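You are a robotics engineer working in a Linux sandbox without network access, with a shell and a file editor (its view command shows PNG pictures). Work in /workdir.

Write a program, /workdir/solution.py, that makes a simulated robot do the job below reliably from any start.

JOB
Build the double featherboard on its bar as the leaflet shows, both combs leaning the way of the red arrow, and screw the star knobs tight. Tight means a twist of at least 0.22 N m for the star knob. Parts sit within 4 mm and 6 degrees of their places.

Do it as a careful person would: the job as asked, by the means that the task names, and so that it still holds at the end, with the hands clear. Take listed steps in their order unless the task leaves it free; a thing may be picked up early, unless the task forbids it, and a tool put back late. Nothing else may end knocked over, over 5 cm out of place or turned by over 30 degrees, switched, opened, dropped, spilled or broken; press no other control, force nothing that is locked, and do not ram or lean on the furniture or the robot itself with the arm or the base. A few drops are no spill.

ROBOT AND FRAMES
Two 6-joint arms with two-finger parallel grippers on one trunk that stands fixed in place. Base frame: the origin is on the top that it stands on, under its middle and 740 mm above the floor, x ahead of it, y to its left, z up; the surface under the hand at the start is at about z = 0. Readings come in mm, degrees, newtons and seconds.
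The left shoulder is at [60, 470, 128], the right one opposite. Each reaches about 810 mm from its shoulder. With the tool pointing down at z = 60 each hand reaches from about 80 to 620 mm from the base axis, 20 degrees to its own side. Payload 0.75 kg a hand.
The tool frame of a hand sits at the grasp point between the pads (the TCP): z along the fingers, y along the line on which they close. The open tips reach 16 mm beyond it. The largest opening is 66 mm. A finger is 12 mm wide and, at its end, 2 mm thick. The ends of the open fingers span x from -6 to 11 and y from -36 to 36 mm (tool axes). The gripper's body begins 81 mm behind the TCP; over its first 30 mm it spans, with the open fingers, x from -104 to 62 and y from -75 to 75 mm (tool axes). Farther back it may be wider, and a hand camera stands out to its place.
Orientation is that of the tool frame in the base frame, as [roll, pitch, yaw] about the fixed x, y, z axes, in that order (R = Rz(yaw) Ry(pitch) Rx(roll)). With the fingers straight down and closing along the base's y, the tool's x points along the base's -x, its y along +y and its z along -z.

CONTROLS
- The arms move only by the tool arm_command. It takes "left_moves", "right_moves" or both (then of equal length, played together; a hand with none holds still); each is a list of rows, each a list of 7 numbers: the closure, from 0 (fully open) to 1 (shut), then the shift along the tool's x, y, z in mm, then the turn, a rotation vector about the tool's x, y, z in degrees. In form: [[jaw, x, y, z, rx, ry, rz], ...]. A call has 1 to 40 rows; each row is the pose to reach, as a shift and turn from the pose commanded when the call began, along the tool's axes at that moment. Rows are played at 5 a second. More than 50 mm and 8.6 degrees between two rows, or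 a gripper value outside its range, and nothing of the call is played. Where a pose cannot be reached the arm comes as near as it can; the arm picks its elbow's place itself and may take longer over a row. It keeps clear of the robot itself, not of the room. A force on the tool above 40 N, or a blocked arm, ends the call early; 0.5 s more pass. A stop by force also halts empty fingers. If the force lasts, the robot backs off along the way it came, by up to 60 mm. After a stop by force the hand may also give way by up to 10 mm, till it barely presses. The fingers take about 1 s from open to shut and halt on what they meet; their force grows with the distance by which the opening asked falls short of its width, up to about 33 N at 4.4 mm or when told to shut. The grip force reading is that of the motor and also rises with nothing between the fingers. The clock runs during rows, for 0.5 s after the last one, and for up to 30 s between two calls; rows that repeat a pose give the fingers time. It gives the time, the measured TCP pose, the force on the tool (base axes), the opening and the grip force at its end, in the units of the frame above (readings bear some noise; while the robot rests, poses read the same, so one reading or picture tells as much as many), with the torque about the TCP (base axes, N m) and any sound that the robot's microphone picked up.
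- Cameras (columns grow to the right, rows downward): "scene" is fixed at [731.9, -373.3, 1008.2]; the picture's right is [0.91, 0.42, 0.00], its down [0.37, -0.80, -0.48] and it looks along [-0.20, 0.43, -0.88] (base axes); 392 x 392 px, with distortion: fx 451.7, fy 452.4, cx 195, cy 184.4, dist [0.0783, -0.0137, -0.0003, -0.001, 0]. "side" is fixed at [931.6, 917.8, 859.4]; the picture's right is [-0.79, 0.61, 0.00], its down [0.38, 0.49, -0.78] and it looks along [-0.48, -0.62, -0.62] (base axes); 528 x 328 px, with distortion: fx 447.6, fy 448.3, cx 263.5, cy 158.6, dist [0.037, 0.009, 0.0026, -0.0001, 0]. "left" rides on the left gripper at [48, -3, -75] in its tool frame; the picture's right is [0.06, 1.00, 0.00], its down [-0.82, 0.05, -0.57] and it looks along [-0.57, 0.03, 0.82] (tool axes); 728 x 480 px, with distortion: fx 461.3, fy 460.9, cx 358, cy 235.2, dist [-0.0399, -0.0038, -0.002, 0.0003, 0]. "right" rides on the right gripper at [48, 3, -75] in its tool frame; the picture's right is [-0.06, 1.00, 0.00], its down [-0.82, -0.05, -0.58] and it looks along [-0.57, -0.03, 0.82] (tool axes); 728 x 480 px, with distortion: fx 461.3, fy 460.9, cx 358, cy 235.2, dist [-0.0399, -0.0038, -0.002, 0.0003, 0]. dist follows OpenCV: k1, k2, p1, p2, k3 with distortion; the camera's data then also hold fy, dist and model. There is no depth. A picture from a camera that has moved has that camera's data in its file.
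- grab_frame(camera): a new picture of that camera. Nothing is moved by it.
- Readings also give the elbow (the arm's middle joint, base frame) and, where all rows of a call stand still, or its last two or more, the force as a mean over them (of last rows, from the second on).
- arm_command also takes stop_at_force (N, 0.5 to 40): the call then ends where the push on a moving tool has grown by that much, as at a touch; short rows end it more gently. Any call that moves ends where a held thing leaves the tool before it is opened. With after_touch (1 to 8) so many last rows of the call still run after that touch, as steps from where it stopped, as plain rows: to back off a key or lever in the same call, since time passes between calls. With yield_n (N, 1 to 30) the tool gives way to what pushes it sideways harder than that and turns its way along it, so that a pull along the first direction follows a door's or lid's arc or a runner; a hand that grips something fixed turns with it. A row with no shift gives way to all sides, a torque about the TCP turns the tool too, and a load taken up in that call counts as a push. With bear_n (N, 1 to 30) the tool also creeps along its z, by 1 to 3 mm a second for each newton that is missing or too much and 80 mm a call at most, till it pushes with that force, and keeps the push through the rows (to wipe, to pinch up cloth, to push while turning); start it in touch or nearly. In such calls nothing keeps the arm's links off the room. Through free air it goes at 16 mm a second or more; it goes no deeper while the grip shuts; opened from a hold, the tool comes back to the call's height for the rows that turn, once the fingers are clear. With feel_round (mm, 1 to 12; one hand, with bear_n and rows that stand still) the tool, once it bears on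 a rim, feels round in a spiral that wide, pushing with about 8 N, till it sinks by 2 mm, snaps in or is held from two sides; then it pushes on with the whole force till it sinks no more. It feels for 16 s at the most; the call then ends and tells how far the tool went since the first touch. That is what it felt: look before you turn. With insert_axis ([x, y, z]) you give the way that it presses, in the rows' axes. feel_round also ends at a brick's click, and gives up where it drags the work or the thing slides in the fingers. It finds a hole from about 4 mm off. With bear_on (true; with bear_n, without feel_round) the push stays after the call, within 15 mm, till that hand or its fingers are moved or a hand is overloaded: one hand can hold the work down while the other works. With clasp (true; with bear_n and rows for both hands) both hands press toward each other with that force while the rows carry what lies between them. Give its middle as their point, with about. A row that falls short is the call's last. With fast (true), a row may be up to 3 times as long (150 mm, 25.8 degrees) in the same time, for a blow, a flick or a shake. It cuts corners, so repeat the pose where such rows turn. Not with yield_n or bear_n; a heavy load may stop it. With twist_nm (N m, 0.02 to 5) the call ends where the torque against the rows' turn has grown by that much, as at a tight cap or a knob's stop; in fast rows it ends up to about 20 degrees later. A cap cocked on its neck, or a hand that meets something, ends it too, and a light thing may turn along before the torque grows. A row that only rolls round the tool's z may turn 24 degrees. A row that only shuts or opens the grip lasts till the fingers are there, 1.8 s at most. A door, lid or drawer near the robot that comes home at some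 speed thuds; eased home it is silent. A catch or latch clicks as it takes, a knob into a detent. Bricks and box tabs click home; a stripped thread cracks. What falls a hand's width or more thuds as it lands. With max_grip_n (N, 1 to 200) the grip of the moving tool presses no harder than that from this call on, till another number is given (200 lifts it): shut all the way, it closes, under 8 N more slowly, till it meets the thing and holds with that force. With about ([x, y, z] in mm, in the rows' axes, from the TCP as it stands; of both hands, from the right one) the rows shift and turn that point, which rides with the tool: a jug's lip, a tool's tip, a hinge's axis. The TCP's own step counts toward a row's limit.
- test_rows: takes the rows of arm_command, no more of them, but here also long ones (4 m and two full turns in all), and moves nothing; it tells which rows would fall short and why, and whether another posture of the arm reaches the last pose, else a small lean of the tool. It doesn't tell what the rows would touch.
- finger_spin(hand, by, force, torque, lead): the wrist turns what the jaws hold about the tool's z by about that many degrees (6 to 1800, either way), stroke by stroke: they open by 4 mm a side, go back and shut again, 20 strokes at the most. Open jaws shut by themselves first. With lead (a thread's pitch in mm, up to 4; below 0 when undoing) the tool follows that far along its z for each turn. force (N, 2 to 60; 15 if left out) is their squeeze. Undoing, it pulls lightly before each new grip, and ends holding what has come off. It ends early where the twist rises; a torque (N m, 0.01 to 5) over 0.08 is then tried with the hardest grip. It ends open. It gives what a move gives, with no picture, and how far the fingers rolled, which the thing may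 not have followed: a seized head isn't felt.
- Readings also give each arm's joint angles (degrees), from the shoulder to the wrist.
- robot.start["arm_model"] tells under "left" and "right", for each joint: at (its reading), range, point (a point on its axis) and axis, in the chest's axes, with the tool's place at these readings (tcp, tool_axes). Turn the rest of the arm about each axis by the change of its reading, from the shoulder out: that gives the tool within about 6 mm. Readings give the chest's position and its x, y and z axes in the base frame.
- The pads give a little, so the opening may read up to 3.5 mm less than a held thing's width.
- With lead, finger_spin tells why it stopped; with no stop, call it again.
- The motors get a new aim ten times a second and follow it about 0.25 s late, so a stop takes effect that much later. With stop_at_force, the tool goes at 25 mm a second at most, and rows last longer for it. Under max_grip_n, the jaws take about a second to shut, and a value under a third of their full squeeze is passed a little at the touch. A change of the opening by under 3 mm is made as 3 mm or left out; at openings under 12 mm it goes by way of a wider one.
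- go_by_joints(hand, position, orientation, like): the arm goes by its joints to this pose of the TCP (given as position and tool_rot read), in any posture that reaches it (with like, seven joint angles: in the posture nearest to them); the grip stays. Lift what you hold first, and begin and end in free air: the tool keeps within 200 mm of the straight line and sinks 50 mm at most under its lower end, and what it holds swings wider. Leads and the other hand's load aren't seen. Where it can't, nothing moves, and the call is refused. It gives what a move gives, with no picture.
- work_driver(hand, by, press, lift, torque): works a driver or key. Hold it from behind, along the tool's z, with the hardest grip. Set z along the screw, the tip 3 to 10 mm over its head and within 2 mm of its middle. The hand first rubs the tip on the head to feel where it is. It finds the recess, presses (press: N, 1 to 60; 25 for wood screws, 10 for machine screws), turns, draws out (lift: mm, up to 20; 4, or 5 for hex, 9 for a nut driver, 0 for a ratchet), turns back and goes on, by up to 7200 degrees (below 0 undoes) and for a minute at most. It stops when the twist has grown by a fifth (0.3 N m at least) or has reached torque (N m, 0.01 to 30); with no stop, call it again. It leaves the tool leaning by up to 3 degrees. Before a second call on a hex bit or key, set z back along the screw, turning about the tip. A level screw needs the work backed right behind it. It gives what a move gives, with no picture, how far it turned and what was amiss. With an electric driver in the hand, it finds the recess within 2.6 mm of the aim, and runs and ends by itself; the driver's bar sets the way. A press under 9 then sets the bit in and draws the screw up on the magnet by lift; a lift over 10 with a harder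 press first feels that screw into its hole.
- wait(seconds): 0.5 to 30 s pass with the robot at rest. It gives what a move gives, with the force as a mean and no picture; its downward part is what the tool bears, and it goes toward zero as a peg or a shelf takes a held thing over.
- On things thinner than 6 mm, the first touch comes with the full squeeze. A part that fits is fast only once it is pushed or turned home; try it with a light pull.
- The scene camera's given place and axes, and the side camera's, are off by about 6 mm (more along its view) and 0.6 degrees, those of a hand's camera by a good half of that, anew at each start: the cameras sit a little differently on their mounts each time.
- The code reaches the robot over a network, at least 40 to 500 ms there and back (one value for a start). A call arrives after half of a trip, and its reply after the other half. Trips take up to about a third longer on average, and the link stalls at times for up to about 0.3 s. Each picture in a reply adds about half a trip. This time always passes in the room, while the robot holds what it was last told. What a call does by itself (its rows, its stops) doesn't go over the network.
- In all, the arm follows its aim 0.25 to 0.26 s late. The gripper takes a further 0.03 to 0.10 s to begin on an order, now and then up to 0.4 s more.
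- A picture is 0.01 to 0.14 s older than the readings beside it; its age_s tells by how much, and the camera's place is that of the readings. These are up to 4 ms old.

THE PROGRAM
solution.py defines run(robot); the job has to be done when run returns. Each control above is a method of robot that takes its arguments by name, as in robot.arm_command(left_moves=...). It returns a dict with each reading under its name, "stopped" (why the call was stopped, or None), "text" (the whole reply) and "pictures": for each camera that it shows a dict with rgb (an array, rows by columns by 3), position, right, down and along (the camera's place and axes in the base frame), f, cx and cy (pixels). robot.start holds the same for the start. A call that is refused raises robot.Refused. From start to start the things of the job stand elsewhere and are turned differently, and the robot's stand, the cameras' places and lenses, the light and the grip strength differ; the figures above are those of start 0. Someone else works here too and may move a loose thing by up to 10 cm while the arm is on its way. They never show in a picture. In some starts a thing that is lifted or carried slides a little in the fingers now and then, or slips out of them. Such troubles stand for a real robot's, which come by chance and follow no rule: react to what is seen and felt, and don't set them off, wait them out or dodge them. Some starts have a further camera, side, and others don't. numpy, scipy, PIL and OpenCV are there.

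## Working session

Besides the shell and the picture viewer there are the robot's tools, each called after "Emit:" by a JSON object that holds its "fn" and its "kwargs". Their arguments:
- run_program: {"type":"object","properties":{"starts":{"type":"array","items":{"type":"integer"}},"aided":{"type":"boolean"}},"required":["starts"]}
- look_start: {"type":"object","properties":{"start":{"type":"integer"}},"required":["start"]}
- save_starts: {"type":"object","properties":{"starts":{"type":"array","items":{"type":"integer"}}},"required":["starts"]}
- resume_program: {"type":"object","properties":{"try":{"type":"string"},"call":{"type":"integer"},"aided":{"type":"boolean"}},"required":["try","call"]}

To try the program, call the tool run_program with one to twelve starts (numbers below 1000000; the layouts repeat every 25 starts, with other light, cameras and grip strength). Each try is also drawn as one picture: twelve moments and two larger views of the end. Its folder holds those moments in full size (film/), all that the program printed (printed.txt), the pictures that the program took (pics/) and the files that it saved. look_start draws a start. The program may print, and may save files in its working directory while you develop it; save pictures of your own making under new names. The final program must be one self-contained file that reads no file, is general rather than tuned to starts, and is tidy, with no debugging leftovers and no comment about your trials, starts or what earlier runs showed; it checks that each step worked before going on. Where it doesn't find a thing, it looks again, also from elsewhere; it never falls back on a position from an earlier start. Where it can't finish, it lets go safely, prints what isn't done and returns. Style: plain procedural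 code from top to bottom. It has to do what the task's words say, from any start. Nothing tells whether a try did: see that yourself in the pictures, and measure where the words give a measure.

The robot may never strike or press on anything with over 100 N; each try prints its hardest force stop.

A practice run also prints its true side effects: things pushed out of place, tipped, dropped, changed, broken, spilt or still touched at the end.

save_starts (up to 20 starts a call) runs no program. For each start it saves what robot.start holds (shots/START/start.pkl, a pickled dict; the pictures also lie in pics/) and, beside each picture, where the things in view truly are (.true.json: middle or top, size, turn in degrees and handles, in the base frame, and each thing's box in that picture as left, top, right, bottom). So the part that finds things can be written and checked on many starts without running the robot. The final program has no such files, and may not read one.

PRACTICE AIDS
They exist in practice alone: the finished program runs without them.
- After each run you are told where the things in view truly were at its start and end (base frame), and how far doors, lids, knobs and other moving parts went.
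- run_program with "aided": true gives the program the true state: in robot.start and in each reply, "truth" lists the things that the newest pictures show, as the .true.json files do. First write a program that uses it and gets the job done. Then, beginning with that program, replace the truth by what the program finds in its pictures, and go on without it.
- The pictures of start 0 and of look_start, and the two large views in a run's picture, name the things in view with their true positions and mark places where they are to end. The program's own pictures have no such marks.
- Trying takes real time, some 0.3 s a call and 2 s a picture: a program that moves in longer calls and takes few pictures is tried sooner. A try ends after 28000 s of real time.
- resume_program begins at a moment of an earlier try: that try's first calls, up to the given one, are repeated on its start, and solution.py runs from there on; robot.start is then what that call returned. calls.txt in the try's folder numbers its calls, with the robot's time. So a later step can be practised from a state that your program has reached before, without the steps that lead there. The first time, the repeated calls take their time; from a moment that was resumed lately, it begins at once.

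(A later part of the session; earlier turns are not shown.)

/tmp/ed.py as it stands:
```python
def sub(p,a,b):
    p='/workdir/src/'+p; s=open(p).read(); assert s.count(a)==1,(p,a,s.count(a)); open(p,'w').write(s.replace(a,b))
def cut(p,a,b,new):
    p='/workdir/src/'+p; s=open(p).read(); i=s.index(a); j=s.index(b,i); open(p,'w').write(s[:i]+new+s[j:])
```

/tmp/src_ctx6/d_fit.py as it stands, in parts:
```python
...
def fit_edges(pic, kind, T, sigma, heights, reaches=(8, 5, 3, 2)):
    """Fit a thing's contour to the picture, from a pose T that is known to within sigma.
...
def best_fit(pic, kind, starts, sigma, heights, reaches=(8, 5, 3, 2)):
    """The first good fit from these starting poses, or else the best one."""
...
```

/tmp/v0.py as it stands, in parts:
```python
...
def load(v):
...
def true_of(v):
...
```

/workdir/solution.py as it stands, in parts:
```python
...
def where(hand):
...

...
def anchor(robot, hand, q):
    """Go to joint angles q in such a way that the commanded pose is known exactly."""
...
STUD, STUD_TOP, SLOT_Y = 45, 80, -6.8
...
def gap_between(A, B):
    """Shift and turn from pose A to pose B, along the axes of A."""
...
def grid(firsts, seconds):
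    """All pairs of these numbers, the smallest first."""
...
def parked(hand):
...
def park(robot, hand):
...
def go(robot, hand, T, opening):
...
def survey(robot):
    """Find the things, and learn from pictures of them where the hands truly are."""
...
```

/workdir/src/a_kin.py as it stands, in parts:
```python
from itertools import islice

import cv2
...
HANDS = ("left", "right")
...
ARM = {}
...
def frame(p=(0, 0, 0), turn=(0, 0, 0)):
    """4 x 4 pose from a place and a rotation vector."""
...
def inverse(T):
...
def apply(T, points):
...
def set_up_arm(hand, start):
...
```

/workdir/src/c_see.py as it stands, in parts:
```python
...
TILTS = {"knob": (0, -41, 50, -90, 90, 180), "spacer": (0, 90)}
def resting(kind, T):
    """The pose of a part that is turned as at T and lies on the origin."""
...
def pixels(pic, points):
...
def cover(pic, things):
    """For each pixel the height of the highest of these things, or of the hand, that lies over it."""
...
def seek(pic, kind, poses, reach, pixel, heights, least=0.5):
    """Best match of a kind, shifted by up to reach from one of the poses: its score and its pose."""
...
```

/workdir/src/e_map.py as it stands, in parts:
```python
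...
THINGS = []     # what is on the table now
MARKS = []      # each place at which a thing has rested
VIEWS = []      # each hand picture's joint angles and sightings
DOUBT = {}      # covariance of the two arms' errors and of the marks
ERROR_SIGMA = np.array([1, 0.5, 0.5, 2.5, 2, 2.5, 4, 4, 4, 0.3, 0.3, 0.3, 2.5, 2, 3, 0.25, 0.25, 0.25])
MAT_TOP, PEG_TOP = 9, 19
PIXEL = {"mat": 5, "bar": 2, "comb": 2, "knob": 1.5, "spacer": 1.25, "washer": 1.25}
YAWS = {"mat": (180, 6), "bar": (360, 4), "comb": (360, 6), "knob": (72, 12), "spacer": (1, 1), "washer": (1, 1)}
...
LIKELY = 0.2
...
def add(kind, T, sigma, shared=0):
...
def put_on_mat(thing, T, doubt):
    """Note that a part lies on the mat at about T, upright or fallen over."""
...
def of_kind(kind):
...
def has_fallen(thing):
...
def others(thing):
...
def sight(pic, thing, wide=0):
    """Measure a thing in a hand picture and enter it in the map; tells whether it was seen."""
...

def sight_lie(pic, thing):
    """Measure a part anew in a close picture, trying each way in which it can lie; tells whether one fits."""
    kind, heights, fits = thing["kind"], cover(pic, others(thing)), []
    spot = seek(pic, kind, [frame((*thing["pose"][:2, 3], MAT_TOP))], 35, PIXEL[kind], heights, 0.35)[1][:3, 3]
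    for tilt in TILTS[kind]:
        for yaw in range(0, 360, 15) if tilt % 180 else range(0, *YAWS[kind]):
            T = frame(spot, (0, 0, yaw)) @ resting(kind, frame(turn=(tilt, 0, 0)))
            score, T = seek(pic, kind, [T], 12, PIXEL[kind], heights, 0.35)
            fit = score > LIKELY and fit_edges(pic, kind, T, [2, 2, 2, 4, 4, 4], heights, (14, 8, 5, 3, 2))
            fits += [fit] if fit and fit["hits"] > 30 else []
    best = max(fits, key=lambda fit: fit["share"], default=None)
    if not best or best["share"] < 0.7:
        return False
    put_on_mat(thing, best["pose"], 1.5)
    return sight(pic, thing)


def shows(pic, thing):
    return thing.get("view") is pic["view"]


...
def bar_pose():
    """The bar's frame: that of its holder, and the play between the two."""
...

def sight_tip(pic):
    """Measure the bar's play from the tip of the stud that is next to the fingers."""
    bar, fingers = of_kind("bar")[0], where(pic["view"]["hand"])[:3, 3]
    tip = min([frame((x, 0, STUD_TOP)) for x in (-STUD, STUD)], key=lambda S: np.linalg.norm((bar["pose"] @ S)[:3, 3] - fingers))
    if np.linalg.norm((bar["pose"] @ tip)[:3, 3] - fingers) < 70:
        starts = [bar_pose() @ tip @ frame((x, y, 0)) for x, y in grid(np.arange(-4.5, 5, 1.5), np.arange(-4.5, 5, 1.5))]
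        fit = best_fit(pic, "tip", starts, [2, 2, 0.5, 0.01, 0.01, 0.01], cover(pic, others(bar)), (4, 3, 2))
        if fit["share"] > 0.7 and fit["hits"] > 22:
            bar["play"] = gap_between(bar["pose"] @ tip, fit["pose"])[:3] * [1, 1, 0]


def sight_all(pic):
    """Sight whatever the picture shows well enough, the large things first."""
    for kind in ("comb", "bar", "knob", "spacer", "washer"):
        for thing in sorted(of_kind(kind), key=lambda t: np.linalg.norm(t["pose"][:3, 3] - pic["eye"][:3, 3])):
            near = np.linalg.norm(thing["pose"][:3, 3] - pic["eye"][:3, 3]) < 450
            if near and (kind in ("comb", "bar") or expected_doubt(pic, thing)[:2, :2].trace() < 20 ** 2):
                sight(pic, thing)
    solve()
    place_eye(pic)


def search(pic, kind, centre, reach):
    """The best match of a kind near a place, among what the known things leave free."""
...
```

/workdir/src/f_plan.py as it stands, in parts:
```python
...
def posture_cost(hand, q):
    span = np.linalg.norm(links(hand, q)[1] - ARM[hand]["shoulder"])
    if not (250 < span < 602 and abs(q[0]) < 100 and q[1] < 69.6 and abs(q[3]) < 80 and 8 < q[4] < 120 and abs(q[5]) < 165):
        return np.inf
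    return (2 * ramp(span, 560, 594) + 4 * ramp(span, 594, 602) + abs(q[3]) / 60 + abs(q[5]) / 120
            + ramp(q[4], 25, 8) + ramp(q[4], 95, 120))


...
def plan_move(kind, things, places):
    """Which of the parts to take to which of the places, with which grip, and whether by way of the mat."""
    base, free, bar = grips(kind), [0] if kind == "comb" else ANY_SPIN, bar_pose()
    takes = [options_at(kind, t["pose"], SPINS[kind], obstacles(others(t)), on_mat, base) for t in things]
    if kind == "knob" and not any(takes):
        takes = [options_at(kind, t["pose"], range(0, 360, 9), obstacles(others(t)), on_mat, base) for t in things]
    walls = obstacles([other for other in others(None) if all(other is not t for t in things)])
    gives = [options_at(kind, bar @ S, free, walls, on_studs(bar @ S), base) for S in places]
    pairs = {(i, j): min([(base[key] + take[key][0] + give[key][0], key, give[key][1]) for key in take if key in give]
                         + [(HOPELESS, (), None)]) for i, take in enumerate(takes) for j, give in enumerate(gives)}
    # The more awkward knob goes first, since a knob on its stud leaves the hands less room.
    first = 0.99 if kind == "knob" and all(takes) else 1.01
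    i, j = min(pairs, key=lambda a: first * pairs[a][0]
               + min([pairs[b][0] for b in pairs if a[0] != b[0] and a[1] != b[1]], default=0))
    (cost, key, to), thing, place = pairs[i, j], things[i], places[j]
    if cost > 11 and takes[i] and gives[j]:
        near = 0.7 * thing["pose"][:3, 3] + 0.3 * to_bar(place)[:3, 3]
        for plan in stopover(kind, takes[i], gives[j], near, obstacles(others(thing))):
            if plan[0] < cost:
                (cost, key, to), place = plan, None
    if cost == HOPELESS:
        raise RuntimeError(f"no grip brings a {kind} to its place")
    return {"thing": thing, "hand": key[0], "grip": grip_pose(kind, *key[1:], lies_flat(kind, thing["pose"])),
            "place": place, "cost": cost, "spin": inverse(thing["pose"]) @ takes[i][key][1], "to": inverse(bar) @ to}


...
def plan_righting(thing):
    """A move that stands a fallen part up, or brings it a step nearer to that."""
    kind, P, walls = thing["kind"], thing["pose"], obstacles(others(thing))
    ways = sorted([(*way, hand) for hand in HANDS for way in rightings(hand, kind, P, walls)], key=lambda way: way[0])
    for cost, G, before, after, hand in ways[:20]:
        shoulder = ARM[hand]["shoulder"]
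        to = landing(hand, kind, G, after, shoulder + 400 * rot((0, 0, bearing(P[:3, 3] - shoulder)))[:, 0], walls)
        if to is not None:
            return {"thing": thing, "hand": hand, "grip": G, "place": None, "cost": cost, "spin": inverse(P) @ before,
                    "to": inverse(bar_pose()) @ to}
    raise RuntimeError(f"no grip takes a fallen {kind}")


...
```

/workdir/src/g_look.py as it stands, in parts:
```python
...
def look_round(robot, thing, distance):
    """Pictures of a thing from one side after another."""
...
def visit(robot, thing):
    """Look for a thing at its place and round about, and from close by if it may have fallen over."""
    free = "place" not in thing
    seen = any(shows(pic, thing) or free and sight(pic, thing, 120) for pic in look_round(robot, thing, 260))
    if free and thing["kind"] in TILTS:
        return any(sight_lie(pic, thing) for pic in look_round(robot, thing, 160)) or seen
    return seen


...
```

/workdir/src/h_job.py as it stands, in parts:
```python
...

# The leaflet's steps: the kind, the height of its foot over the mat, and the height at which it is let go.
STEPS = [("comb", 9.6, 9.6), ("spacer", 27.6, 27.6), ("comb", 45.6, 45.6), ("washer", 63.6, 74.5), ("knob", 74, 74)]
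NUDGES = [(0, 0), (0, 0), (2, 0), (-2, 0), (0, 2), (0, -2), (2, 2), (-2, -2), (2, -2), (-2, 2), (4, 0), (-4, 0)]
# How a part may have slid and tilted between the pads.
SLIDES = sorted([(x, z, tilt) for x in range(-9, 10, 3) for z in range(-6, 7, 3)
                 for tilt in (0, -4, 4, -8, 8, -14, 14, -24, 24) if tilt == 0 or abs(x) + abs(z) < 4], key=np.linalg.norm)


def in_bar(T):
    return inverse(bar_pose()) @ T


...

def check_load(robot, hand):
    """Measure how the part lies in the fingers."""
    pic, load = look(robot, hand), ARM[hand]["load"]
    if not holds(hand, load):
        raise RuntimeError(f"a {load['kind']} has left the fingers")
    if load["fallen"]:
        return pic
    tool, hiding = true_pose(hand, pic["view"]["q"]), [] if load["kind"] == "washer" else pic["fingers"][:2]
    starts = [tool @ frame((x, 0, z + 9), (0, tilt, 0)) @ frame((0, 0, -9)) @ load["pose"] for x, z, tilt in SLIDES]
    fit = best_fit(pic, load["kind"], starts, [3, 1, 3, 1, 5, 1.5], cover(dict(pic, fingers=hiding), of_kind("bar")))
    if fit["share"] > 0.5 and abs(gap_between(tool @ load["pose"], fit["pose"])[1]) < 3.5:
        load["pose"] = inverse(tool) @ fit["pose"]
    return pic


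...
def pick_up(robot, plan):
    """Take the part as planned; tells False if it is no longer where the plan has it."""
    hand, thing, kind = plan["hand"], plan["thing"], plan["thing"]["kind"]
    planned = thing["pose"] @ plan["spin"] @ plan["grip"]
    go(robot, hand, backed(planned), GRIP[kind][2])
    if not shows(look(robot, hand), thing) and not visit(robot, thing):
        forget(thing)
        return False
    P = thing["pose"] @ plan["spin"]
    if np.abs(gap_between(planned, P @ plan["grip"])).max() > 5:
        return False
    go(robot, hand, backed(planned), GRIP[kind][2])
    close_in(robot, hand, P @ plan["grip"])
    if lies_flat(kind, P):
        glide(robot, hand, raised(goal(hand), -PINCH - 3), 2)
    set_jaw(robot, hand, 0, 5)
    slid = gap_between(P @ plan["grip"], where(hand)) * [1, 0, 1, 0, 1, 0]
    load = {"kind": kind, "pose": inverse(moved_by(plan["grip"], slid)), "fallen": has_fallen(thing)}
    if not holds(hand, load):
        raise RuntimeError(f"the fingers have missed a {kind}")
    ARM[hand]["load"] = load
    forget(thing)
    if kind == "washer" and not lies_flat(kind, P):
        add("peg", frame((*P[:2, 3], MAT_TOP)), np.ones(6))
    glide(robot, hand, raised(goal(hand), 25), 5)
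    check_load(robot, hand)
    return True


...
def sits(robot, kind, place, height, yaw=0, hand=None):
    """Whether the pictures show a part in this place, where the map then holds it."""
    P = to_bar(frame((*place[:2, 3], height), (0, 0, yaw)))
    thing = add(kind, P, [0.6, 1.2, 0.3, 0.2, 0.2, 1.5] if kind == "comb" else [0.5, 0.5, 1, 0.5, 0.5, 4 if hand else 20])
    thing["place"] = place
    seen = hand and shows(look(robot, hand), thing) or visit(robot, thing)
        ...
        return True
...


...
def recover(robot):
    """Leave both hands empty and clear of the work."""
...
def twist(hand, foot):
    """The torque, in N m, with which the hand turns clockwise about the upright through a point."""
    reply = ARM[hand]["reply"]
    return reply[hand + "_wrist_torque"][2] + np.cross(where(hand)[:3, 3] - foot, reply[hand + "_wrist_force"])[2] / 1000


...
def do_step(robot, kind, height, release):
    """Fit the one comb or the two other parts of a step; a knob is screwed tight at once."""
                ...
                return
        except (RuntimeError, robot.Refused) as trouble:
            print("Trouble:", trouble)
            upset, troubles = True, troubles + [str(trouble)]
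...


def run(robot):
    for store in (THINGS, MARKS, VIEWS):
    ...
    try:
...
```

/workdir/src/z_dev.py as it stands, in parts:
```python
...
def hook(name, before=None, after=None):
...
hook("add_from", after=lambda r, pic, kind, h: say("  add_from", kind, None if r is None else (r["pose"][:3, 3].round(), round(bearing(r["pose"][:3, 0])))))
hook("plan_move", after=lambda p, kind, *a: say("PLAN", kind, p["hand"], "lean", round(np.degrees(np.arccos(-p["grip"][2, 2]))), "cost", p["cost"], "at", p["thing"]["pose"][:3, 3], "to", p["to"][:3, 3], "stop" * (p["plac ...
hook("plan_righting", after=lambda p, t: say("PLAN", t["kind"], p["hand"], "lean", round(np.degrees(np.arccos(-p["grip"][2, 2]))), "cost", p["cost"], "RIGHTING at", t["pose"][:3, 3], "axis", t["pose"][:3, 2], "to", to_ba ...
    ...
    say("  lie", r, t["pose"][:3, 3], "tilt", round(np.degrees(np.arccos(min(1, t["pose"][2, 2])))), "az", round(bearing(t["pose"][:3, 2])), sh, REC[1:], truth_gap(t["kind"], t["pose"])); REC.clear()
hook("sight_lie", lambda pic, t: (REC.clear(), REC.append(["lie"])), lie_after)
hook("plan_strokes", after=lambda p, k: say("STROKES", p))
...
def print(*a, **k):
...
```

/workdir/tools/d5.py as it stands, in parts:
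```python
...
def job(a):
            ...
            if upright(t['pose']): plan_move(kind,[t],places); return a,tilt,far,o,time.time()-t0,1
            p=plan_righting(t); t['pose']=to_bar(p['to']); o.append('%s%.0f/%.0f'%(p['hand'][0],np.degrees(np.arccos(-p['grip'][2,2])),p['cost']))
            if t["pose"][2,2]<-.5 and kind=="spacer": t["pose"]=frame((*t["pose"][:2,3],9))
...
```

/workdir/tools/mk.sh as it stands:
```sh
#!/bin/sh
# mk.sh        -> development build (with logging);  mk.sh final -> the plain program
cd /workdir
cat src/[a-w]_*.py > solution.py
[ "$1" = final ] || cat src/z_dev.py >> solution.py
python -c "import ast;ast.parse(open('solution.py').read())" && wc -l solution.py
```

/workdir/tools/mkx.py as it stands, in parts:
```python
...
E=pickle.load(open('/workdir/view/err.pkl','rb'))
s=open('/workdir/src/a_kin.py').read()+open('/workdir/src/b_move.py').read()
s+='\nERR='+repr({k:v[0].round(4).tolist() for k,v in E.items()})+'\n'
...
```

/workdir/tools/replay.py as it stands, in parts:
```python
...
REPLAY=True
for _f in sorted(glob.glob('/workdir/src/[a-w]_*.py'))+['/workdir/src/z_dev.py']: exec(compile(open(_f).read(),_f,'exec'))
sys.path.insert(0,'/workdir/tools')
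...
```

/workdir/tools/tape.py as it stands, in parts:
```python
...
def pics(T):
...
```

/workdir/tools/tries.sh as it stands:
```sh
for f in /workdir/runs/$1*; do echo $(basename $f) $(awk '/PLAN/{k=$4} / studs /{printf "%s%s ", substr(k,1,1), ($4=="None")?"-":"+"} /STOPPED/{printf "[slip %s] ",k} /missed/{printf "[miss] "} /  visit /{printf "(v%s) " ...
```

```bash
cd /workdir; cat > /tmp/v1.py <<'E'
import pickle,numpy as np
R=pickle.load(open('/tmp/v0.pkl','rb')); n=0
tilt=lambda T:np.degrees(np.arccos(min(1,T[2,2])))
for r in R:
    t=r['truth']; tt=t['tilt'] if t else -99
    if not r['C']:
        if t: print(r['run'][2:3],r['run'][-3:],r['call'],'true',tt,'no cands',np.round(r['far']))
        continue
    sc=lambda c:np.mean([s for s,h in c[3] if h>0] or [0])
    ok=lambda c:abs(tilt(c[1])-tt)<12
    C=sorted(r['C'],key=lambda c:-sc(c)); b=C[0]; w=[c for c in C if ok(c)!=ok(b)]
    if t and ok(b) and r['seen'] and abs(tilt(r['end'])-tt)<12 and (not w or sc(b)-sc(w[0])>.1): n+=1; continue
    print(r['run'][2:3],r['run'][-3:],r['call'],'true',tt,'was',r['seen'],round(tilt(r['end'])),'| best',round(tilt(b[1])),'%.2f'%sc(b),[round(s*100) for s,h in b[3]],'| other',(round(tilt(w[0][1])),'%.2f'%sc(w[0])) if w else '',np.round(r['far']).astype(int))
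print(n,'plain')
E
python3 /tmp/v1.py
```

```text
6 125 204 true -99 was True 0 | best 0 0.36 [91, 6, 9, 0] | other  [264 164 204 203]
6 125 298 true -99 was False 0 | best 63 0.52 [67, 62, 54, 38, 58, 35] | other  [252 291 293 153 193 193]
6 127 94 true 0 was False 0 | best 42 0.42 [43, 58, 39, 52, 30, 35, 37] | other (5, '0.38') [265 302 262 305 165 202 206]
6 127 162 true 0 was False 0 | best 48 0.46 [51, 55, 39, 40, 54, 48, 35] | other (4, '0.37') [265 301 262 304 164 204 201]
6 127 196 true 48 was True 47 | best 49 0.94 [97, 91] | other (72, '0.93') [261 164]
6 127 309 true 0 was False 0 | best 86 0.41 [39, 52, 53, 23, 36, 42] | other (2, '0.29') [260 303 302 160 202 201]
6 128 103 true 0 was True 0 | best 0 0.92 [92, 92] | other (25, '0.91') [263 163]
6 129 101 true 48 was True 48 | best 47 0.93 [93, 92, 94, 93, 92] | other (23, '0.83') [253 293 264 300 156]
6 129 202 true 0 was True 0 | best 0 0.95 [96, 94] | other (20, '0.93') [284 159]
6 129 322 true 50 was True 50 | best 49 0.92 [93, 91, 95, 91] | other (36, '0.92') [252 292 300 154]
6 130 72 true 0 was False 0 | best 56 0.45 [53, 56, 51, 26, 37] | other (5, '0.43') [256 299 299 158 195]
6 130 90 true 0 was True 0 | best 1 0.94 [94, 93] | other (22, '0.92') [258 156]
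6 130 123 true 0 was False 0 | best 96 0.47 [58, 54, 46, 36, 44] | other (9, '0.41') [259 299 299 158 196]
6 130 142 true 180 was False 179 | best 180 0.86 [94, 81, 87, 89, 84, 84] | other (4, '0.63') [237 274 281 139 176 181]
6 130 169 true 180 was False 180 | best 180 0.93 [95, 91, 93, 96, 92, 93] | other (1, '0.83') [246 285 288 153 187 189]
6 130 451 true 50 was False 0 | best 92 0.44 [45, 53, 54, 38, 39, 38] | other (42, '0.43') [259 296 303 157 198 200]
6 130 475 true 50 was True 49 | best 61 0.48 [57, 48, 53, 35] | other (77, '0.47') [246 288 287 145]
8 132 736 true 41 was False 0 | best 41 0.93 [91, 94, 93, 92] | other (28, '0.85') [257 298 298 199]
8 132 753 true 41 was False 0 | best 41 0.93 [96, 94, 91, 92, 93] | other (22, '0.75') [257 294 266 297 195]
8 132 894 true 41 was False 0 | best 41 0.93 [94, 92, 94, 93] | other (21, '0.81') [257 296 295 197]
8 132 911 true 41 was False 0 | best 40 0.93 [96, 94, 92, 93, 89] | other (21, '0.76') [257 294 266 297 195]
8 132 1052 true 41 was False 0 | best 41 0.92 [92, 94, 93, 91] | other (22, '0.81') [257 297 299 198]
8 132 1069 true 41 was False 0 | best 41 0.92 [95, 92, 91, 92, 92] | other (24, '0.74') [257 295 266 297 198]
8 132 1210 true 41 was False 0 | best 41 0.93 [94, 94, 93, 92] | other (22, '0.82') [258 298 297 199]
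8 132 1227 true 41 was False 0 | best 41 0.94 [95, 93, 94, 93, 94] | other (53, '0.79') [257 296 266 296 198]
8 134 949 true 0 was False 0 | best 56 0.42 [42, 54, 44, 45, 24] | other (4, '0.34') [262 302 300 203 201]
8 138 752 true 42 was False 0 | best 39 0.95 [96, 97, 93, 94] | other (30, '0.94') [266 303 258 305]
8 138 778 true 42 was False 0 | best 41 0.94 [96, 95, 93, 91] | other (75, '0.73') [266 306 259 306]
8 138 912 true 42 was False 0 | best 44 0.94 [96, 96, 93, 92] | other (30, '0.93') [266 303 258 306]
8 138 938 true 42 was False 0 | best 41 0.94 [95, 96, 94, 92] | other (75, '0.74') [265 307 259 305]
8 138 1072 true 42 was False 0 | best 40 0.95 [96, 97, 93, 93] | other (56, '0.93') [266 303 260 306]
8 138 1098 true 42 was False 0 | best 40 0.95 [96, 96, 95, 92] | other (149, '0.64') [266 303 256 305]
8 139 1000 true 50 was False 0 | best 42 0.45 [61, 48, 41, 57, 34, 28] | other (37, '0.45') [261 299 259 299 159 201]
8 139 1063 true 50 was True 49 | best 45 0.51 [65, 46, 41] | other (69, '0.48') [258 160 199]
8 139 1078 true 50 was True 49 | best 45 0.55 [63, 51, 50] | other (89, '0.48') [259 161 198]
8 139 1093 true 50 was True 49 | best 45 0.53 [64, 47, 49] | other (99, '0.43') [258 160 200]
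8 139 1108 true 50 was True 49 | best 90 0.47 [57, 54, 30] | other (39, '0.43') [258 162 198]
8 139 1123 true 50 was True 49 | best 44 0.49 [62, 41, 44] | other (99, '0.44') [259 160 200]
8 140 968 true 0 was True 0 | best 0 0.92 [94, 89] | other (13, '0.91') [263 165]
8 141 1137 true 39 was True 38 | best 38 0.90 [94, 91, 90, 85] | other (52, '0.88') [258 302 301 201]
8 143 773 true 48 was True 49 | best 47 0.95 [97, 96, 94, 94, 92] | other (62, '0.93') [268 307 265 307 169]
71 plain
```

```bash
cd /workdir; cat > /tmp/v2.py <<'E'
exec(open('/tmp/v0.py').read().split("def job")[0])
rows=[]
for run,call in (('036_start127',94),('036_start130',72),('038_start134',949),('036_start130',451)):
    v=[v for v in pickle.load(open(f'/tmp/visits_{run}.pkl','rb')) if v['call']==call][0]; pics=load(v); print(run,v['end'][:3,3].round(),true_of(v)['centre'],[round(np.degrees(np.arcsin((p['eye'][2,3]-20)/np.linalg.norm(p['eye'][:3,3]-v['end'][:3,3])))) for p in pics])
    o=[]
    for p in pics[:6]:
        c=pixels(p,apply(v['end'],[[0,0,11]]))[0].astype(int); im=cv2.copyMakeBorder(p['rgb'][...,::-1],120,120,120,120,0)[c[1]:c[1]+240,c[0]:c[0]+240]; o.append(im[::-1,::-1])
    while len(o)<6: o.append(o[0]*0)
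    rows.append(np.hstack(o))
cv2.imwrite('/workdir/view/m.png',np.vstack(rows))
E
python3 /tmp/v2.py; grep -E "visit|lie|map knob|PLAN|DROP" runs/036_start127/log.txt | sed -E 's/ +/ /g; s/truth //; s/ z \[[^]]*\]//' | cut -c1-150 | head -24
```

```text
036_start127 [632. -34.   9.] [635.0, -9.0, 20.0] [45, 41, 41, 41, 34, 35, 35]
036_start130 [653. -42.   9.] [651.0, -24.0, 20.0] [40, 41, 41, 30, 30]
038_start134 [676. 141.   9.] [670.0, 163.0, 20.0] [45, 46, 45, 40, 39]
036_start130 [701. -59.   9.] [697.0, -59.0, 22.0] [41, 36, 37, 25, 27, 27]
 186.3 #73 visit knob [629.78 -11.07 9. ]
 197.2 #79 lie False [631. -13.38 9. ] tilt 0 az 0 ['f0.98', 'f0.98', 'f0.98', 'f0.98'] [] [635.0, -9.0, 20.0] yaw -15.0 tilt 0
 235.7 #86 lie False [631. -13.38 9. ] tilt 0 az 0 ['f0.41', 'f0.42', 'f0.42', 'f0.46'] [] [635.0, -9.0, 20.0] yaw -15.0 tilt 0
 276.2 #94 lie False [631.1 -13.4 8.95] tilt 0 az 118 ['f0.42', 'f0.44', 'f0.45', 'f0.54'] [] [635.0, -9.0, 20.0] yaw -15.0 tilt 0
 276.2 #94 visited True [631.1 -13.4 8.95] [635.0, -9.0, 20.0] yaw -15.0 tilt 0 []
 276.2 #94 visit knob [631.89 -33.41 9. ]
 368.2 #118 lie False [632.05 -33.68 9. ] tilt 0 az 0 ['f0.46', 'f0.48', 'f0.54', 'f0.54'] [] [635.0, -9.0, 20.0] yaw -15.0 tilt 0
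 374.4 #121 lie False [632.05 -33.69 9. ] tilt 0 az 0 ['f0.57', 'f0.64', 'f0.66', 'f0.67'] [] [635.0, -9.0, 20.0] yaw -15.0 tilt 0
 382.3 #124 lie False [632.06 -33.68 9. ] tilt 0 az 0 ['f0.46', 'f0.49', 'f0.54', 'f0.55'] [] [635.0, -9.0, 20.0] yaw -15.0 tilt 0
 382.3 #124 visited False [632.06 -33.68 9. ] [635.0, -9.0, 20.0] yaw -15.0 tilt 0 []
 403.3 #128 visit knob [581.66 388.42 9. ]
 418.3 #135 lie True [587.46 398.37 8.97] tilt 0 az -180 ['f0.93', 'f0.95', 'f0.95', 'f0.95'] [['kn', 'c+', 'f0.95', 'u0']] [590.0, 401.0, 20.0] yaw -
 418.3 #135 visited True [587.46 398.37 8.97] [590.0, 401.0, 20.0] yaw -49.0 tilt 0 []
 418.3 #135 map knob [630.99 -13.34 8.98] 38.89 [635.0, -9.0, 20.0] yaw -15.0 tilt 0
 418.3 #135 map knob [587.46 398.37 8.97] 4.59 [590.0, 401.0, 20.0] yaw -49.0 tilt 0
 450.9 #156 DROP knob [535.75 431.01 9. ] 53.48
 469.2 #162 visit knob [628.65 -33.79 9. ]
 571.0 #186 lie False [628.65 -33.79 9. ] tilt 0 az 0 ['f0.54', 'f0.57', 'f0.58', 'f0.58'] [] [635.0, -9.0, 20.0] yaw -15.0 tilt 0
 577.4 #189 lie False [628.65 -33.79 9. ] tilt 0 az 0 ['f0.52', 'f0.53', 'f0.58', 'f0.66'] [] [635.0, -9.0, 20.0] yaw -15.0 tilt 0
 585.8 #192 lie False [628.65 -33.79 9. ] tilt 0 az 0 ['f0.48', 'f0.48', 'f0.52', 'f0.52'] [] [635.0, -9.0, 20.0] yaw -15.0 tilt 0
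 585.8 #192 visited False [628.65 -33.79 9. ] [635.0, -9.0, 20.0] yaw -15.0 tilt 0 []
 606.5 #196 visit knob [502.93 447.71 9. ]
 617.0 #202 lie True [516.85 449.28 14.22] tilt 47 az 177 ['f0.90', 'f0.90', 'f0.91', 'f0.91'] [['kn', 'f0.91', 'u0']] [510.0, 452.0, 23.0] yaw -80.0 
 617.0 #202 visited True [516.85 449.28 14.22] [510.0, 452.0, 23.0] yaw -80.0 tilt 48 []
```

View /workdir/view/m.png

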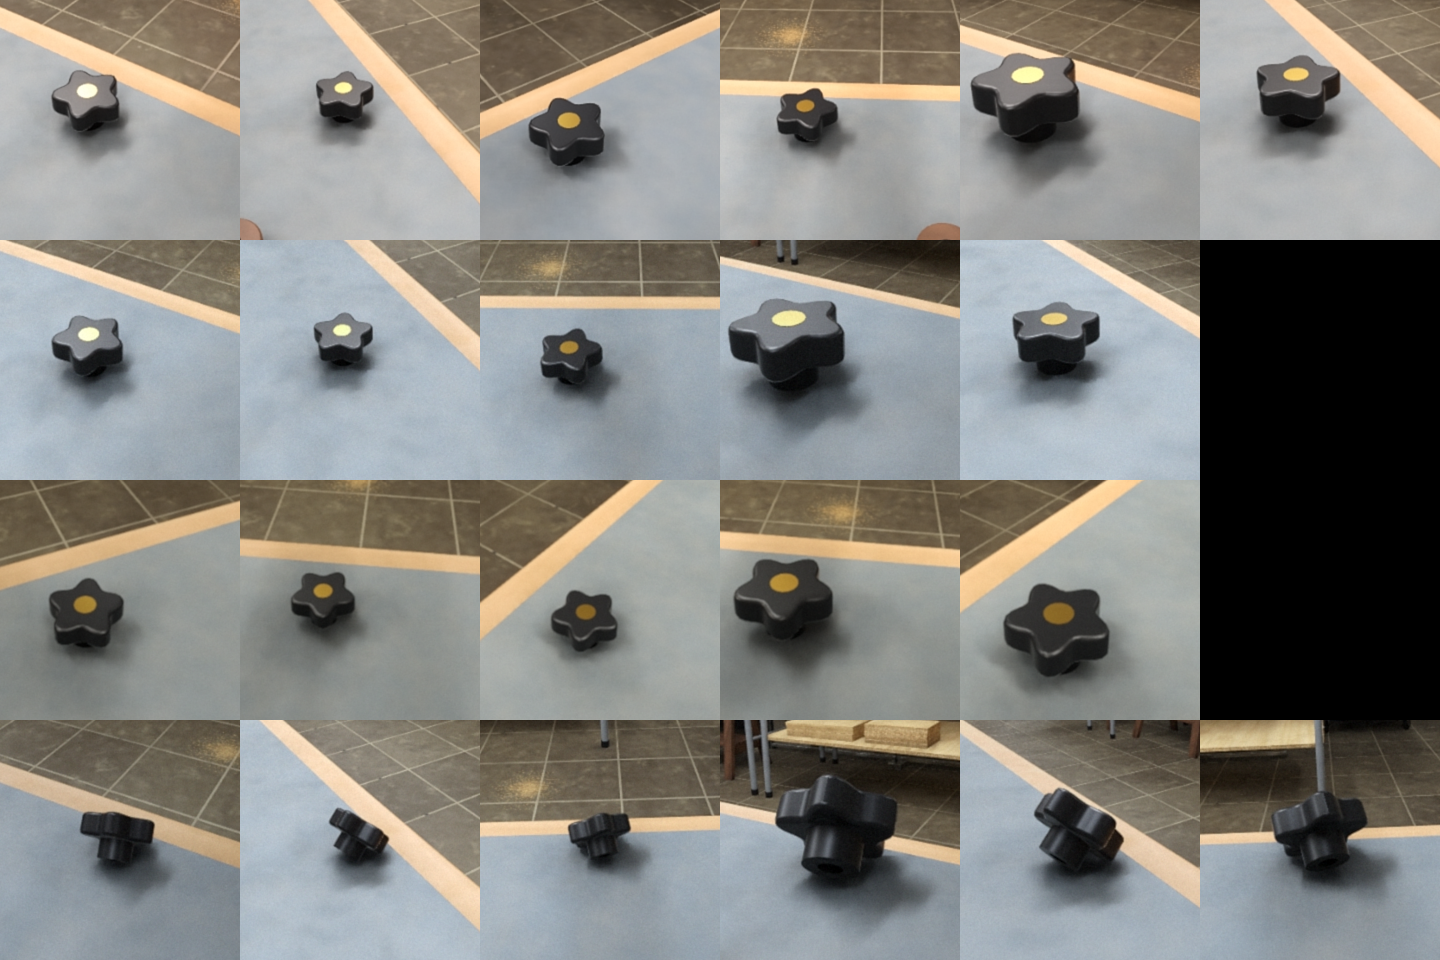

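```bash
cd /workdir; python3 - <<'E'
exec(open('/tmp/ed.py').read())
cut('e_map.py','def sight_lie(','def shows(','''def likely_lies(pic, thing, heights):
    """For each way in which a part can lie, the two poses that fit a picture best."""
    kind = thing["kind"]
    spot = seek(pic, kind, [frame((*thing["pose"][:2, 3], MAT_TOP))], 35, PIXEL[kind], heights, 0.35)[1][:3, 3]
    for tilt in TILTS[kind]:
        fits = []
        for yaw in range(0, 360, 15) if tilt % 180 else range(0, *YAWS[kind]):
            T = frame(spot, (0, 0, yaw)) @ resting(kind, frame(turn=(tilt, 0, 0)))
            score, T = seek(pic, kind, [T], 12, PIXEL[kind], heights, 0.35)
            fit = score > LIKELY and fit_edges(pic, kind, T, [2, 2, 2, 4, 4, 4], heights, (14, 8, 5, 3, 2))
            fits += [fit] if fit and fit["hits"] > 30 else []
        yield from (fit["pose"] for fit in sorted(fits, key=lambda fit: -fit["share"])[:2])


def sight_lie(pics, thing):
    """Measure anew a part that may have fallen over; tells whether one pose fits all these pictures."""
    views = [(pic, cover(pic, others(thing))) for pic in pics]
    poses = [T for pic, heights in views for T in likely_lies(pic, thing, heights)]
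    shares = [np.median([best_fit(pic, thing["kind"], [T], [2, 2, 2, 3, 3, 3], heights)["share"]
                         for pic, heights in views]) for T in poses]
    if max(shares, default=0) < 0.7:
        return False
    put_on_mat(thing, poses[np.argmax(shares)], 1.5)
    return sum(sight(pic, thing) for pic in pics) > 0


''')
sub('g_look.py','''        return any(sight_lie(pic, thing) for pic in look_round(robot, thing, 160)) or seen
''','''        return (any(sight_lie([pic], thing) for pic in look_round(robot, thing, 160))
                or sight_lie(list(look_round(robot, thing, 260)), thing) or seen)
''')
E
for s in 141 137; do f=runs/038_start$s/log.txt; n=$(grep -n "SLIP washer" $f | head -1 | cut -d: -f1); echo == $s; sed -n "$n,\$p" $f | grep -E "SLIP|visited True|PRINT|PLAN|shut|  load|studs|FITTED w" | grep -v NOTFIT | sed -E 's/ +/ /g; s/truth //; s/ z \[[^]]*\]//' | cut -c1-190 | grep -A9 -m1 -B1 PLAN; done
```

```text
== 141
2347.8 #830 visited True [535.75 345.19 9. ] [528.0, 343.0, 18.0] yaw 88.0 tilt 40 [['load'], ['wa', 'c+', 'f0.71', 'u2']]
2347.8 #830 PLAN washer left lean 25 cost 3.05 at [535.75 345.19 9. ] to [45. -0. 74.5] 
2369.3 #839 visited True [535.52 345.31 9.01] [528.0, 343.0, 18.0] yaw 88.0 tilt 40 [['load']]
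2395.0 #854 shut 23.0 30.8 [-2.2 1.8 11.6]
2397.8 #857 load [-20.9 0.99 20.4 0.94 38.17 -0.24] ['f0.22', 'f0.19'] 75 f0.51 w 22.8 in bar [273.31 -73.74 37.35] tilt [38.82 -1.03] [527.0, 344.0, 34.0] yaw 87.0 tilt 39
2399.7 #858 SLIP washer after 4.7 at [535.91 345.48 51.2 ]
2402.0 #860 PRINT Trouble: test slip 8 washer
2602.6 #910 visited True [535.86 324.31 8.97] [529.0, 323.0, 11.0] yaw 86.0 tilt 0 [['load']]
2602.6 #910 PLAN washer left lean 20 cost 2.69 at [535.86 324.31 8.97] to [45. -0. 74.5] 
2624.7 #926 shut 22.3 31.5 [-0.6 0.5 7.7]
2627.4 #929 load [ 1.16 -0.91 -0.05 -0.04 -0.5 -0. ] ['f0.84'] 1 f0.84 w 22.3 in bar [230.23 -70.73 18.43] tilt [0.34 0.26] [526.0, 323.0, 29.0] yaw 88.0 tilt 0
== 137
4431.3 #1414 visited True [538.68 346.29 9. ] [529.0, 343.0, 18.0] yaw 90.0 tilt 38 [['load'], ['wa', 'c+', 'f0.76', 'u2']]
4431.3 #1414 PLAN washer left lean 25 cost 3.24 at [538.68 346.29 9. ] to [45. 0. 74.5] 
4452.8 #1423 visited True [538.86 346.18 8.99] [529.0, 343.0, 18.0] yaw 90.0 tilt 38 [['load']]
4477.7 #1438 shut 23.0 27.9 [-2. 1.2 10. ]
4480.6 #1441 load [0. 0. 0. 0. 0. 0.] ['f0.14', 'f0.20'] 75 f0.28 w 23.0 in bar [250.7 -71.35 18.38] tilt [ 0.57 -0.09] [527.0, 343.0, 35.0] yaw 90.0 tilt 39
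4490.6 #1445 load [0. 0. 0. 0. 0. 0.] ['f0.20', 'f0.20'] 75 f0.29 w 23.0 in bar [ 45.65 -0.61 112.48] tilt [ 0.1 -0.25] [458.0, 140.0, 130.0] yaw 135.0 tilt 38
4495.4 #1450 load [0. 0. 0. 0. 0. 0.] ['f0.23', 'f0.20'] 75 f0.27 w 23.0 in bar [43.51 0.88 96.19] tilt [-0.3 -0.13] [457.0, 138.0, 113.0] yaw 135.0 tilt 38
4502.9 #1458 load [0. 0. 0. 0. 0. 0.] ['f0.34', 'f0.35'] 75 f0.42 w 23.0 in bar [45.3 -0.49 74.54] tilt [-0.07 0.07] [458.0, 139.0, 91.0] yaw 134.0 tilt 38
4502.9 #1458 studs [ 0.22 1.38 -3.29] [-0.2 -0.3 6.1] [0.6 0.5 2.4] [-0.1 -0.3 -1.1] [ 0.1 -0.5 -5.3] [ 0.9 -0.6 0.2]
4588.2 #1484 PRINT Trouble: a washer does not sit in its place
5089.2 #1617 PRINT Trouble: a washer is not to be found
```

```bash
cd /workdir; python3 - <<'E'
exec(open('/tmp/ed.py').read())
sub('h_job.py','''        load["pose"] = inverse(tool) @ fit["pose"]
''','''        load["pose"] = inverse(tool) @ fit["pose"]
    load["match"] = max(load["match"], fit["share"])
''')
sub('h_job.py','"fallen": has_fallen(thing)}','"fallen": has_fallen(thing), "match": 0}')
sub('h_job.py','''    check_load(robot, hand)
    for nudge in NUDGES:''','''    check_load(robot, hand)
    if ARM[hand]["load"]["match"] < 0.45:
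        raise RuntimeError(f"a {ARM[hand]['load']['kind']} lies askew in the fingers")
    for nudge in NUDGES:''')
E
python3 - <<'E'
import glob,re,numpy as np
S={}
for f in sorted(glob.glob('/workdir/runs/03[2-8]*/log.txt')):
    L=open(f).read().splitlines(); cur=None
    for l in L:
        if ' PLAN ' in l: cur=[l.split()[3],[]] if 'RIGHT' not in l and 'stop' not in l else None
        if '  load ' in l and cur:
            cur[1].append(float(re.search(r' f(-?[\d.]+) w ',l).group(1)))
            if len(cur[1])==2: S.setdefault(cur[0],[]).append((max(cur[1]),f[14:26]))
for k,v in S.items(): print(k,len(v),sorted(v)[:5])
E
```

```text
comb 107 [(0.78, '033_start104'), (0.8, '034_start120'), (0.81, '032_start12/'), (0.82, '034_start113'), (0.82, '037_start143')]
spacer 101 [(0.72, '033_start107'), (0.74, '032_start21/'), (0.74, '033_start100'), (0.74, '034_start113'), (0.74, '034_start119')]
washer 94 [(0.29, '038_start137'), (0.82, '038_start138'), (0.85, '037_start136'), (0.85, '038_start141'), (0.85, '038_start143')]
knob 88 [(0.33, '034_start115'), (0.78, '033_start110'), (0.78, '034_start114'), (0.81, '033_start107'), (0.82, '033_start105')]
```

```bash
cd /workdir; sed -i 's/\["match"\] < 0.45/["match"] < 0.55/' src/h_job.py; for p in 032 033 034 038; do bash tools/tries.sh $p | sed -E 's/\([a-z]*\) //g; s/\[[a-zA-Z ]*\] //g' | grep -e '-' ; done; awk 'length>120{print FILENAME": "FNR": "length}' src/[a-w]_*.py; python3 -m pyflakes --version 2>&1 | head -1
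```

```text
032_start1 c+ s+ s+ c+ w+ w- w+ k+ k+
032_start16 c+ s+ s- s+ c+ w+ w+ k+ k+ [miss]
032_start17 c+ s+ s- s+ c+ w+ w- w- w- w+ k+ k+
032_start19 c+ s+ s+ c+ w+ w- w+ k+ k+
032_start20 c+ s+ s+ c+ w+ w+ k- k+ k+
032_start24 c+ s+ s+ c- c- c+ w+ w+ k+ k+
032_start3 c+ s+ s+ c- c+ w+ w+ k+ k+
033_start100 c- c- c+ s+ s+ c+ w+ w+ k+ k+
033_start101 c- c+ s+ s+ c+ w+ w+ k+ k+
033_start103 c- c- c+ s+ s+ c+ w+ w+ k+ k- k+
033_start104 c- c+ s+ s+ c+ w+ w+ k+ k+
033_start107 c+ s+ s+ c+ w+ w+ k- k- k- k+ k+
033_start108 c- c+ s+ s- s+ c+ w+ w+ k- k- k- k- k+ k+
033_start110 c+ s+ s+ c+ w+ w+ k+ k- k- k- k- k+
033_start111 c- c- c+ s+ s+ c+ w+ w+ k+ k+
034_start114 c+ s+ s+ c+ w+ w+ k- k+ k+
034_start115 c- c- c- c+ s+ s+ c+ w+ w+ k+ k+ (vkn)
034_start116 c+ s+ s- s+ c+ w+ w+ k+ k+
034_start117 c- c+ s+ s+ c+ w+ w+ k+ k+
034_start120 c+ s+ s+ c+ w+ w+ k- k+ k+
034_start121 c- c- c+ s+ s+ c- c+ w+ w+ k+ k+
034_start122 c- c+ s+ s+ c+ w+ w+ k+ k+
034_start123 c- c+ s+ s+ c+ w+ w+ k+ k+
038_start134 c+ s- s+ s+ c+ w+ w+ k+ k+
038_start136 c- c- c+ s+ s+ c+ w+ w+ k+ k+
038_start137 c+ s+ s+ c- c+ w+ [sweep]
src/e_map.py: 244: 129
src/e_map.py: 246: 121
src/f_plan.py: 65: 124
src/h_job.py: 10: 122
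src/h_job.py: 168: 122
src/h_job.py: 221: 121
python3.13: No module named pyflakes
```

```bash
cd /workdir; python3 - <<'E'
exec(open('/tmp/ed.py').read())
sub('a_kin.py','from itertools import islice\n','''"""Build the double featherboard on its bar and screw the star knobs tight.

The fixed cameras find the parts. Hand pictures of them then give a map of the table together with
the arms' own errors. Each part is picked up, measured in the fingers, slid over the studs and looked
at in its place; each knob is turned stroke by stroke until the torque shows it tight.

Lengths are in millimetres and angles in degrees; poses are 4 x 4 matrices in the base frame.
"""
from itertools import islice
''')
cut('e_map.py','def sight_tip(','def sight_all(','''def sight_tip(pic):
    """Measure the bar's play from the tip of the stud that is next to the fingers."""
    bar = of_kind("bar")[0]
    fingers = (inverse(bar["pose"]) @ where(pic["view"]["hand"]))[:3, 3]
    tip, steps = frame((np.copysign(STUD, fingers[0]), 0, STUD_TOP)), np.arange(-4.5, 5, 1.5)
    if np.linalg.norm(tip[:3, 3] - fingers) < 70:
        starts = [bar_pose() @ tip @ frame((x, y, 0)) for x, y in grid(steps, steps)]
        fit = best_fit(pic, "tip", starts, [2, 2, 0.5, 0.01, 0.01, 0.01], cover(pic, others(bar)), (4, 3, 2))
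        if fit["share"] > 0.7 and fit["hits"] > 22:
            bar["play"] = gap_between(bar["pose"] @ tip, fit["pose"])[:3] * [1, 1, 0]


''')
sub('f_plan.py','''    if not (250 < span < 602 and abs(q[0]) < 100 and q[1] < 69.6 and abs(q[3]) < 80 and 8 < q[4] < 120 and abs(q[5]) < 165):
''','''    if not (250 < span < 602 and abs(q[0]) < 100 and q[1] < 69.6
            and abs(q[3]) < 80 and 8 < q[4] < 120 and abs(q[5]) < 165):
''')
cut('h_job.py','# The leaflet\'s steps','NUDGES =','''# The leaflet's steps: the kind, the height of its foot over the mat, and the height at which it is let go.
STEPS = {"the lower comb": ("comb", 9.6, 9.6), "the spacers": ("spacer", 27.6, 27.6),
         "the upper comb": ("comb", 45.6, 45.6), "the washers": ("washer", 63.6, 74.5),
         "the star knobs": ("knob", 74, 74)}
''')
cut('h_job.py','SLIDES = ','def in_bar','''SLIDES = sorted([(x, z, tilt) for x in range(-9, 10, 3) for z in range(-6, 7, 3)
                 for tilt in (0, -4, 4, -8, 8, -14, 14, -24, 24) if tilt == 0 or abs(x) + abs(z) < 4],
                key=np.linalg.norm)
TROUBLES = (RuntimeError, ValueError, cv2.error)


''')
sub('h_job.py','''    thing = add(kind, P, [0.6, 1.2, 0.3, 0.2, 0.2, 1.5] if kind == "comb" else [0.5, 0.5, 1, 0.5, 0.5, 4 if hand else 20])
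''','''    sigma = [0.6, 1.2, 0.3, 0.2, 0.2, 1.5] if kind == "comb" else [0.5, 0.5, 1, 0.5, 0.5, 4 if hand else 20]
    thing = add(kind, P, sigma)
''')
sub('h_job.py','''    reply = ARM[hand]["reply"]
    return reply[hand + "_wrist_torque"][2] + np.cross(where(hand)[:3, 3] - foot, reply[hand + "_wrist_force"])[2] / 1000
''','''    reply, lever = ARM[hand]["reply"], (where(hand)[:3, 3] - foot) / 1000
    return reply[hand + "_wrist_torque"][2] + np.cross(lever, reply[hand + "_wrist_force"])[2]
''')
sub('h_job.py','''        except (RuntimeError, robot.Refused) as trouble:
            print("Trouble:", trouble)''','''        except (*TROUBLES, robot.Refused) as trouble:
            print("Trouble:", trouble)''')
s=open('/workdir/src/h_job.py').read(); i=s.index('def run(robot):')
open('/workdir/src/h_job.py','w').write(s[:i]+'''def draw_back(robot):
    """Lay down whatever is still held and park both hands clear of the work."""
    for _ in range(3):
        try:
            recover(robot)
            for hand in HANDS:
                park(robot, hand)
            return
        except (*TROUBLES, robot.Refused) as trouble:
            print("Trouble in drawing the hands back:", trouble)


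def run(robot):
    for store in (THINGS, MARKS, VIEWS):
        store.clear()
    DOUBT["all"] = np.diag(np.tile(ERROR_SIGMA, 2) ** 2)
    for hand in HANDS:
        set_up_arm(hand, robot.start)
    to_do = list(STEPS)
    try:
        for hand in HANDS:
            anchor(robot, hand, parked(hand))
        survey(robot)
        while to_do:
            do_step(robot, *STEPS[to_do[0]])
            to_do.pop(0)
        print("The featherboard is built and both knobs are tight.")
    except (*TROUBLES, robot.Refused) as trouble:
        print(f"Giving up, as {trouble}. Not done: {', '.join(to_do)}.")
    draw_back(robot)
''')
sub('f_plan.py','''            "place": place, "cost": cost, "spin": inverse(thing["pose"]) @ takes[i][key][1], "to": inverse(bar) @ to}''','''            "place": place, "spin": inverse(thing["pose"]) @ takes[i][key][1], "to": inverse(bar) @ to}''')
sub('f_plan.py','''    for cost, G, before, after, hand in ways[:20]:''','''    for _, G, before, after, hand in ways[:20]:''')
sub('f_plan.py','''"place": None, "cost": cost, "spin"''','''"place": None, "spin"''')
z=open('/workdir/src/z_dev.py').read().replace('"cost", p["cost"], ','').replace('hook("sight_lie", lambda pic, t','hook("sight_lie", lambda pics, t'); open('/workdir/src/z_dev.py','w').write(z)
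E
sed -i "s/p\['cost'\]/0/g; s/p\[\"cost\"\]/0/g" tools/d1.py tools/d4.py tools/d5.py; grep -n "STEPS" tools/*.py | cut -c1-170
tools/mk.sh final; python3 - <<'E'
import ast,re
s=open('/workdir/solution.py').read(); t=ast.parse(s)
names=[n.name for n in t.body if isinstance(n,ast.FunctionDef)]+[x.id for n in t.body if isinstance(n,ast.Assign) for tg in n.targets for x in ast.walk(tg) if isinstance(x,ast.Name)]
used=[n.id for n in ast.walk(t) if isinstance(n,ast.Name) and isinstance(n.ctx,ast.Load)]
print('unused:',[n for n in names if n not in used]); print('dups',[n for n in set(names) if names.count(n)>1])
for f in t.body:
    if isinstance(f,ast.FunctionDef):
        st={n.id for n in ast.walk(f) if isinstance(n,ast.Name) and isinstance(n.ctx,ast.Store)}|{a.arg for a in f.args.args}; ld={n.id for n in ast.walk(f) if isinstance(n,ast.Name) and isinstance(n.ctx,ast.Load)}
        if st-ld-{'_'}: print(f.name,'unused locals',st-ld-{'_'})
        sh=st&set(names)
        if sh: print(f.name,'shadows',sh)
print([i+1 for i,l in enumerate(s.splitlines()) if len(l)>120])
E
```

```text
tools/state.py:10:    hook('do_step',lambda robot,*s: STEP.__setitem__(0,STEPS.index(tuple(s))))
tools/state.py:27:    for s in STEPS[step:]: do_step(robot, *s)
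1669 solution.py
unused: ['run']
dups []
[]
```

```bash
cd /workdir; sed -i 's/STEPS.index(tuple(s))/(list(STEPS.values()) if isinstance(STEPS,dict) else STEPS).index(tuple(s))/; s/for s in STEPS\[step:\]/for s in list(STEPS.values())[step:]/' tools/state.py; cat > /tmp/moves.py <<'E'
import glob,pickle,numpy as np,re
for f in sorted(glob.glob('/workdir/runs/03[2-4]*/log.txt')):
    start,tape=pickle.load(open(f.replace('log.txt','tape.pkl'),'rb'))
    plans=[(int(l.split()[1][1:]),l.split()[3],np.array(re.search(r'at \[([^]]*)\]',l).group(1).split(),float)) for l in open(f) if ' PLAN ' in l]
    st=[t for t in start['truth'] if re.search('ash feather|spacer|washer|knob',t['name'])]
    known=[(t['name'],np.array(t['centre'])) for t in st]; out=[]; last=0
    for n,(name,k,r) in enumerate(tape,1):
        if name!='grab_frame' or not isinstance(r,dict): continue
        held=any(r.get(h+'_grasp_force',0)>5 for h in('left','right'))
        for t in r.get('truth',[]):
            c=np.array(t['centre'])
            if any(t['name']==a for a,_ in known) and c[2]<23 and not any(t['name']==a and np.linalg.norm(b-c)<12 for a,b in known):
                p=([p for p in plans if p[0]<=n] or [(0,'none',np.zeros(3))])[-1]
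                known.append((t['name'],c)); out.append('#%d %s (plan %s #%d d%.0f)'%(n,t['name'].split()[-1][:6],p[1],p[0],np.linalg.norm((p[2]-c)[:2])))
    print(f[14:26],*[o for o in out if not ('feathe' in o and 'plan comb' in o)])
E
python3 /tmp/moves.py | grep '#'
```

```text
033_start101 #388 knob (plan knob #359 d17)
033_start109 #350 knob (plan knob #346 d66)
034_start115 #659 knob (plan knob #654 d99) #922 knob (plan knob #876 d330)
034_start119 #126 spacer (plan spacer #122 d57)
```

```bash
cd /workdir; tools/mk.sh; rm -rf /tmp/src_ctx7; cp -r src /tmp/src_ctx7
```

```text
1772 solution.py
```

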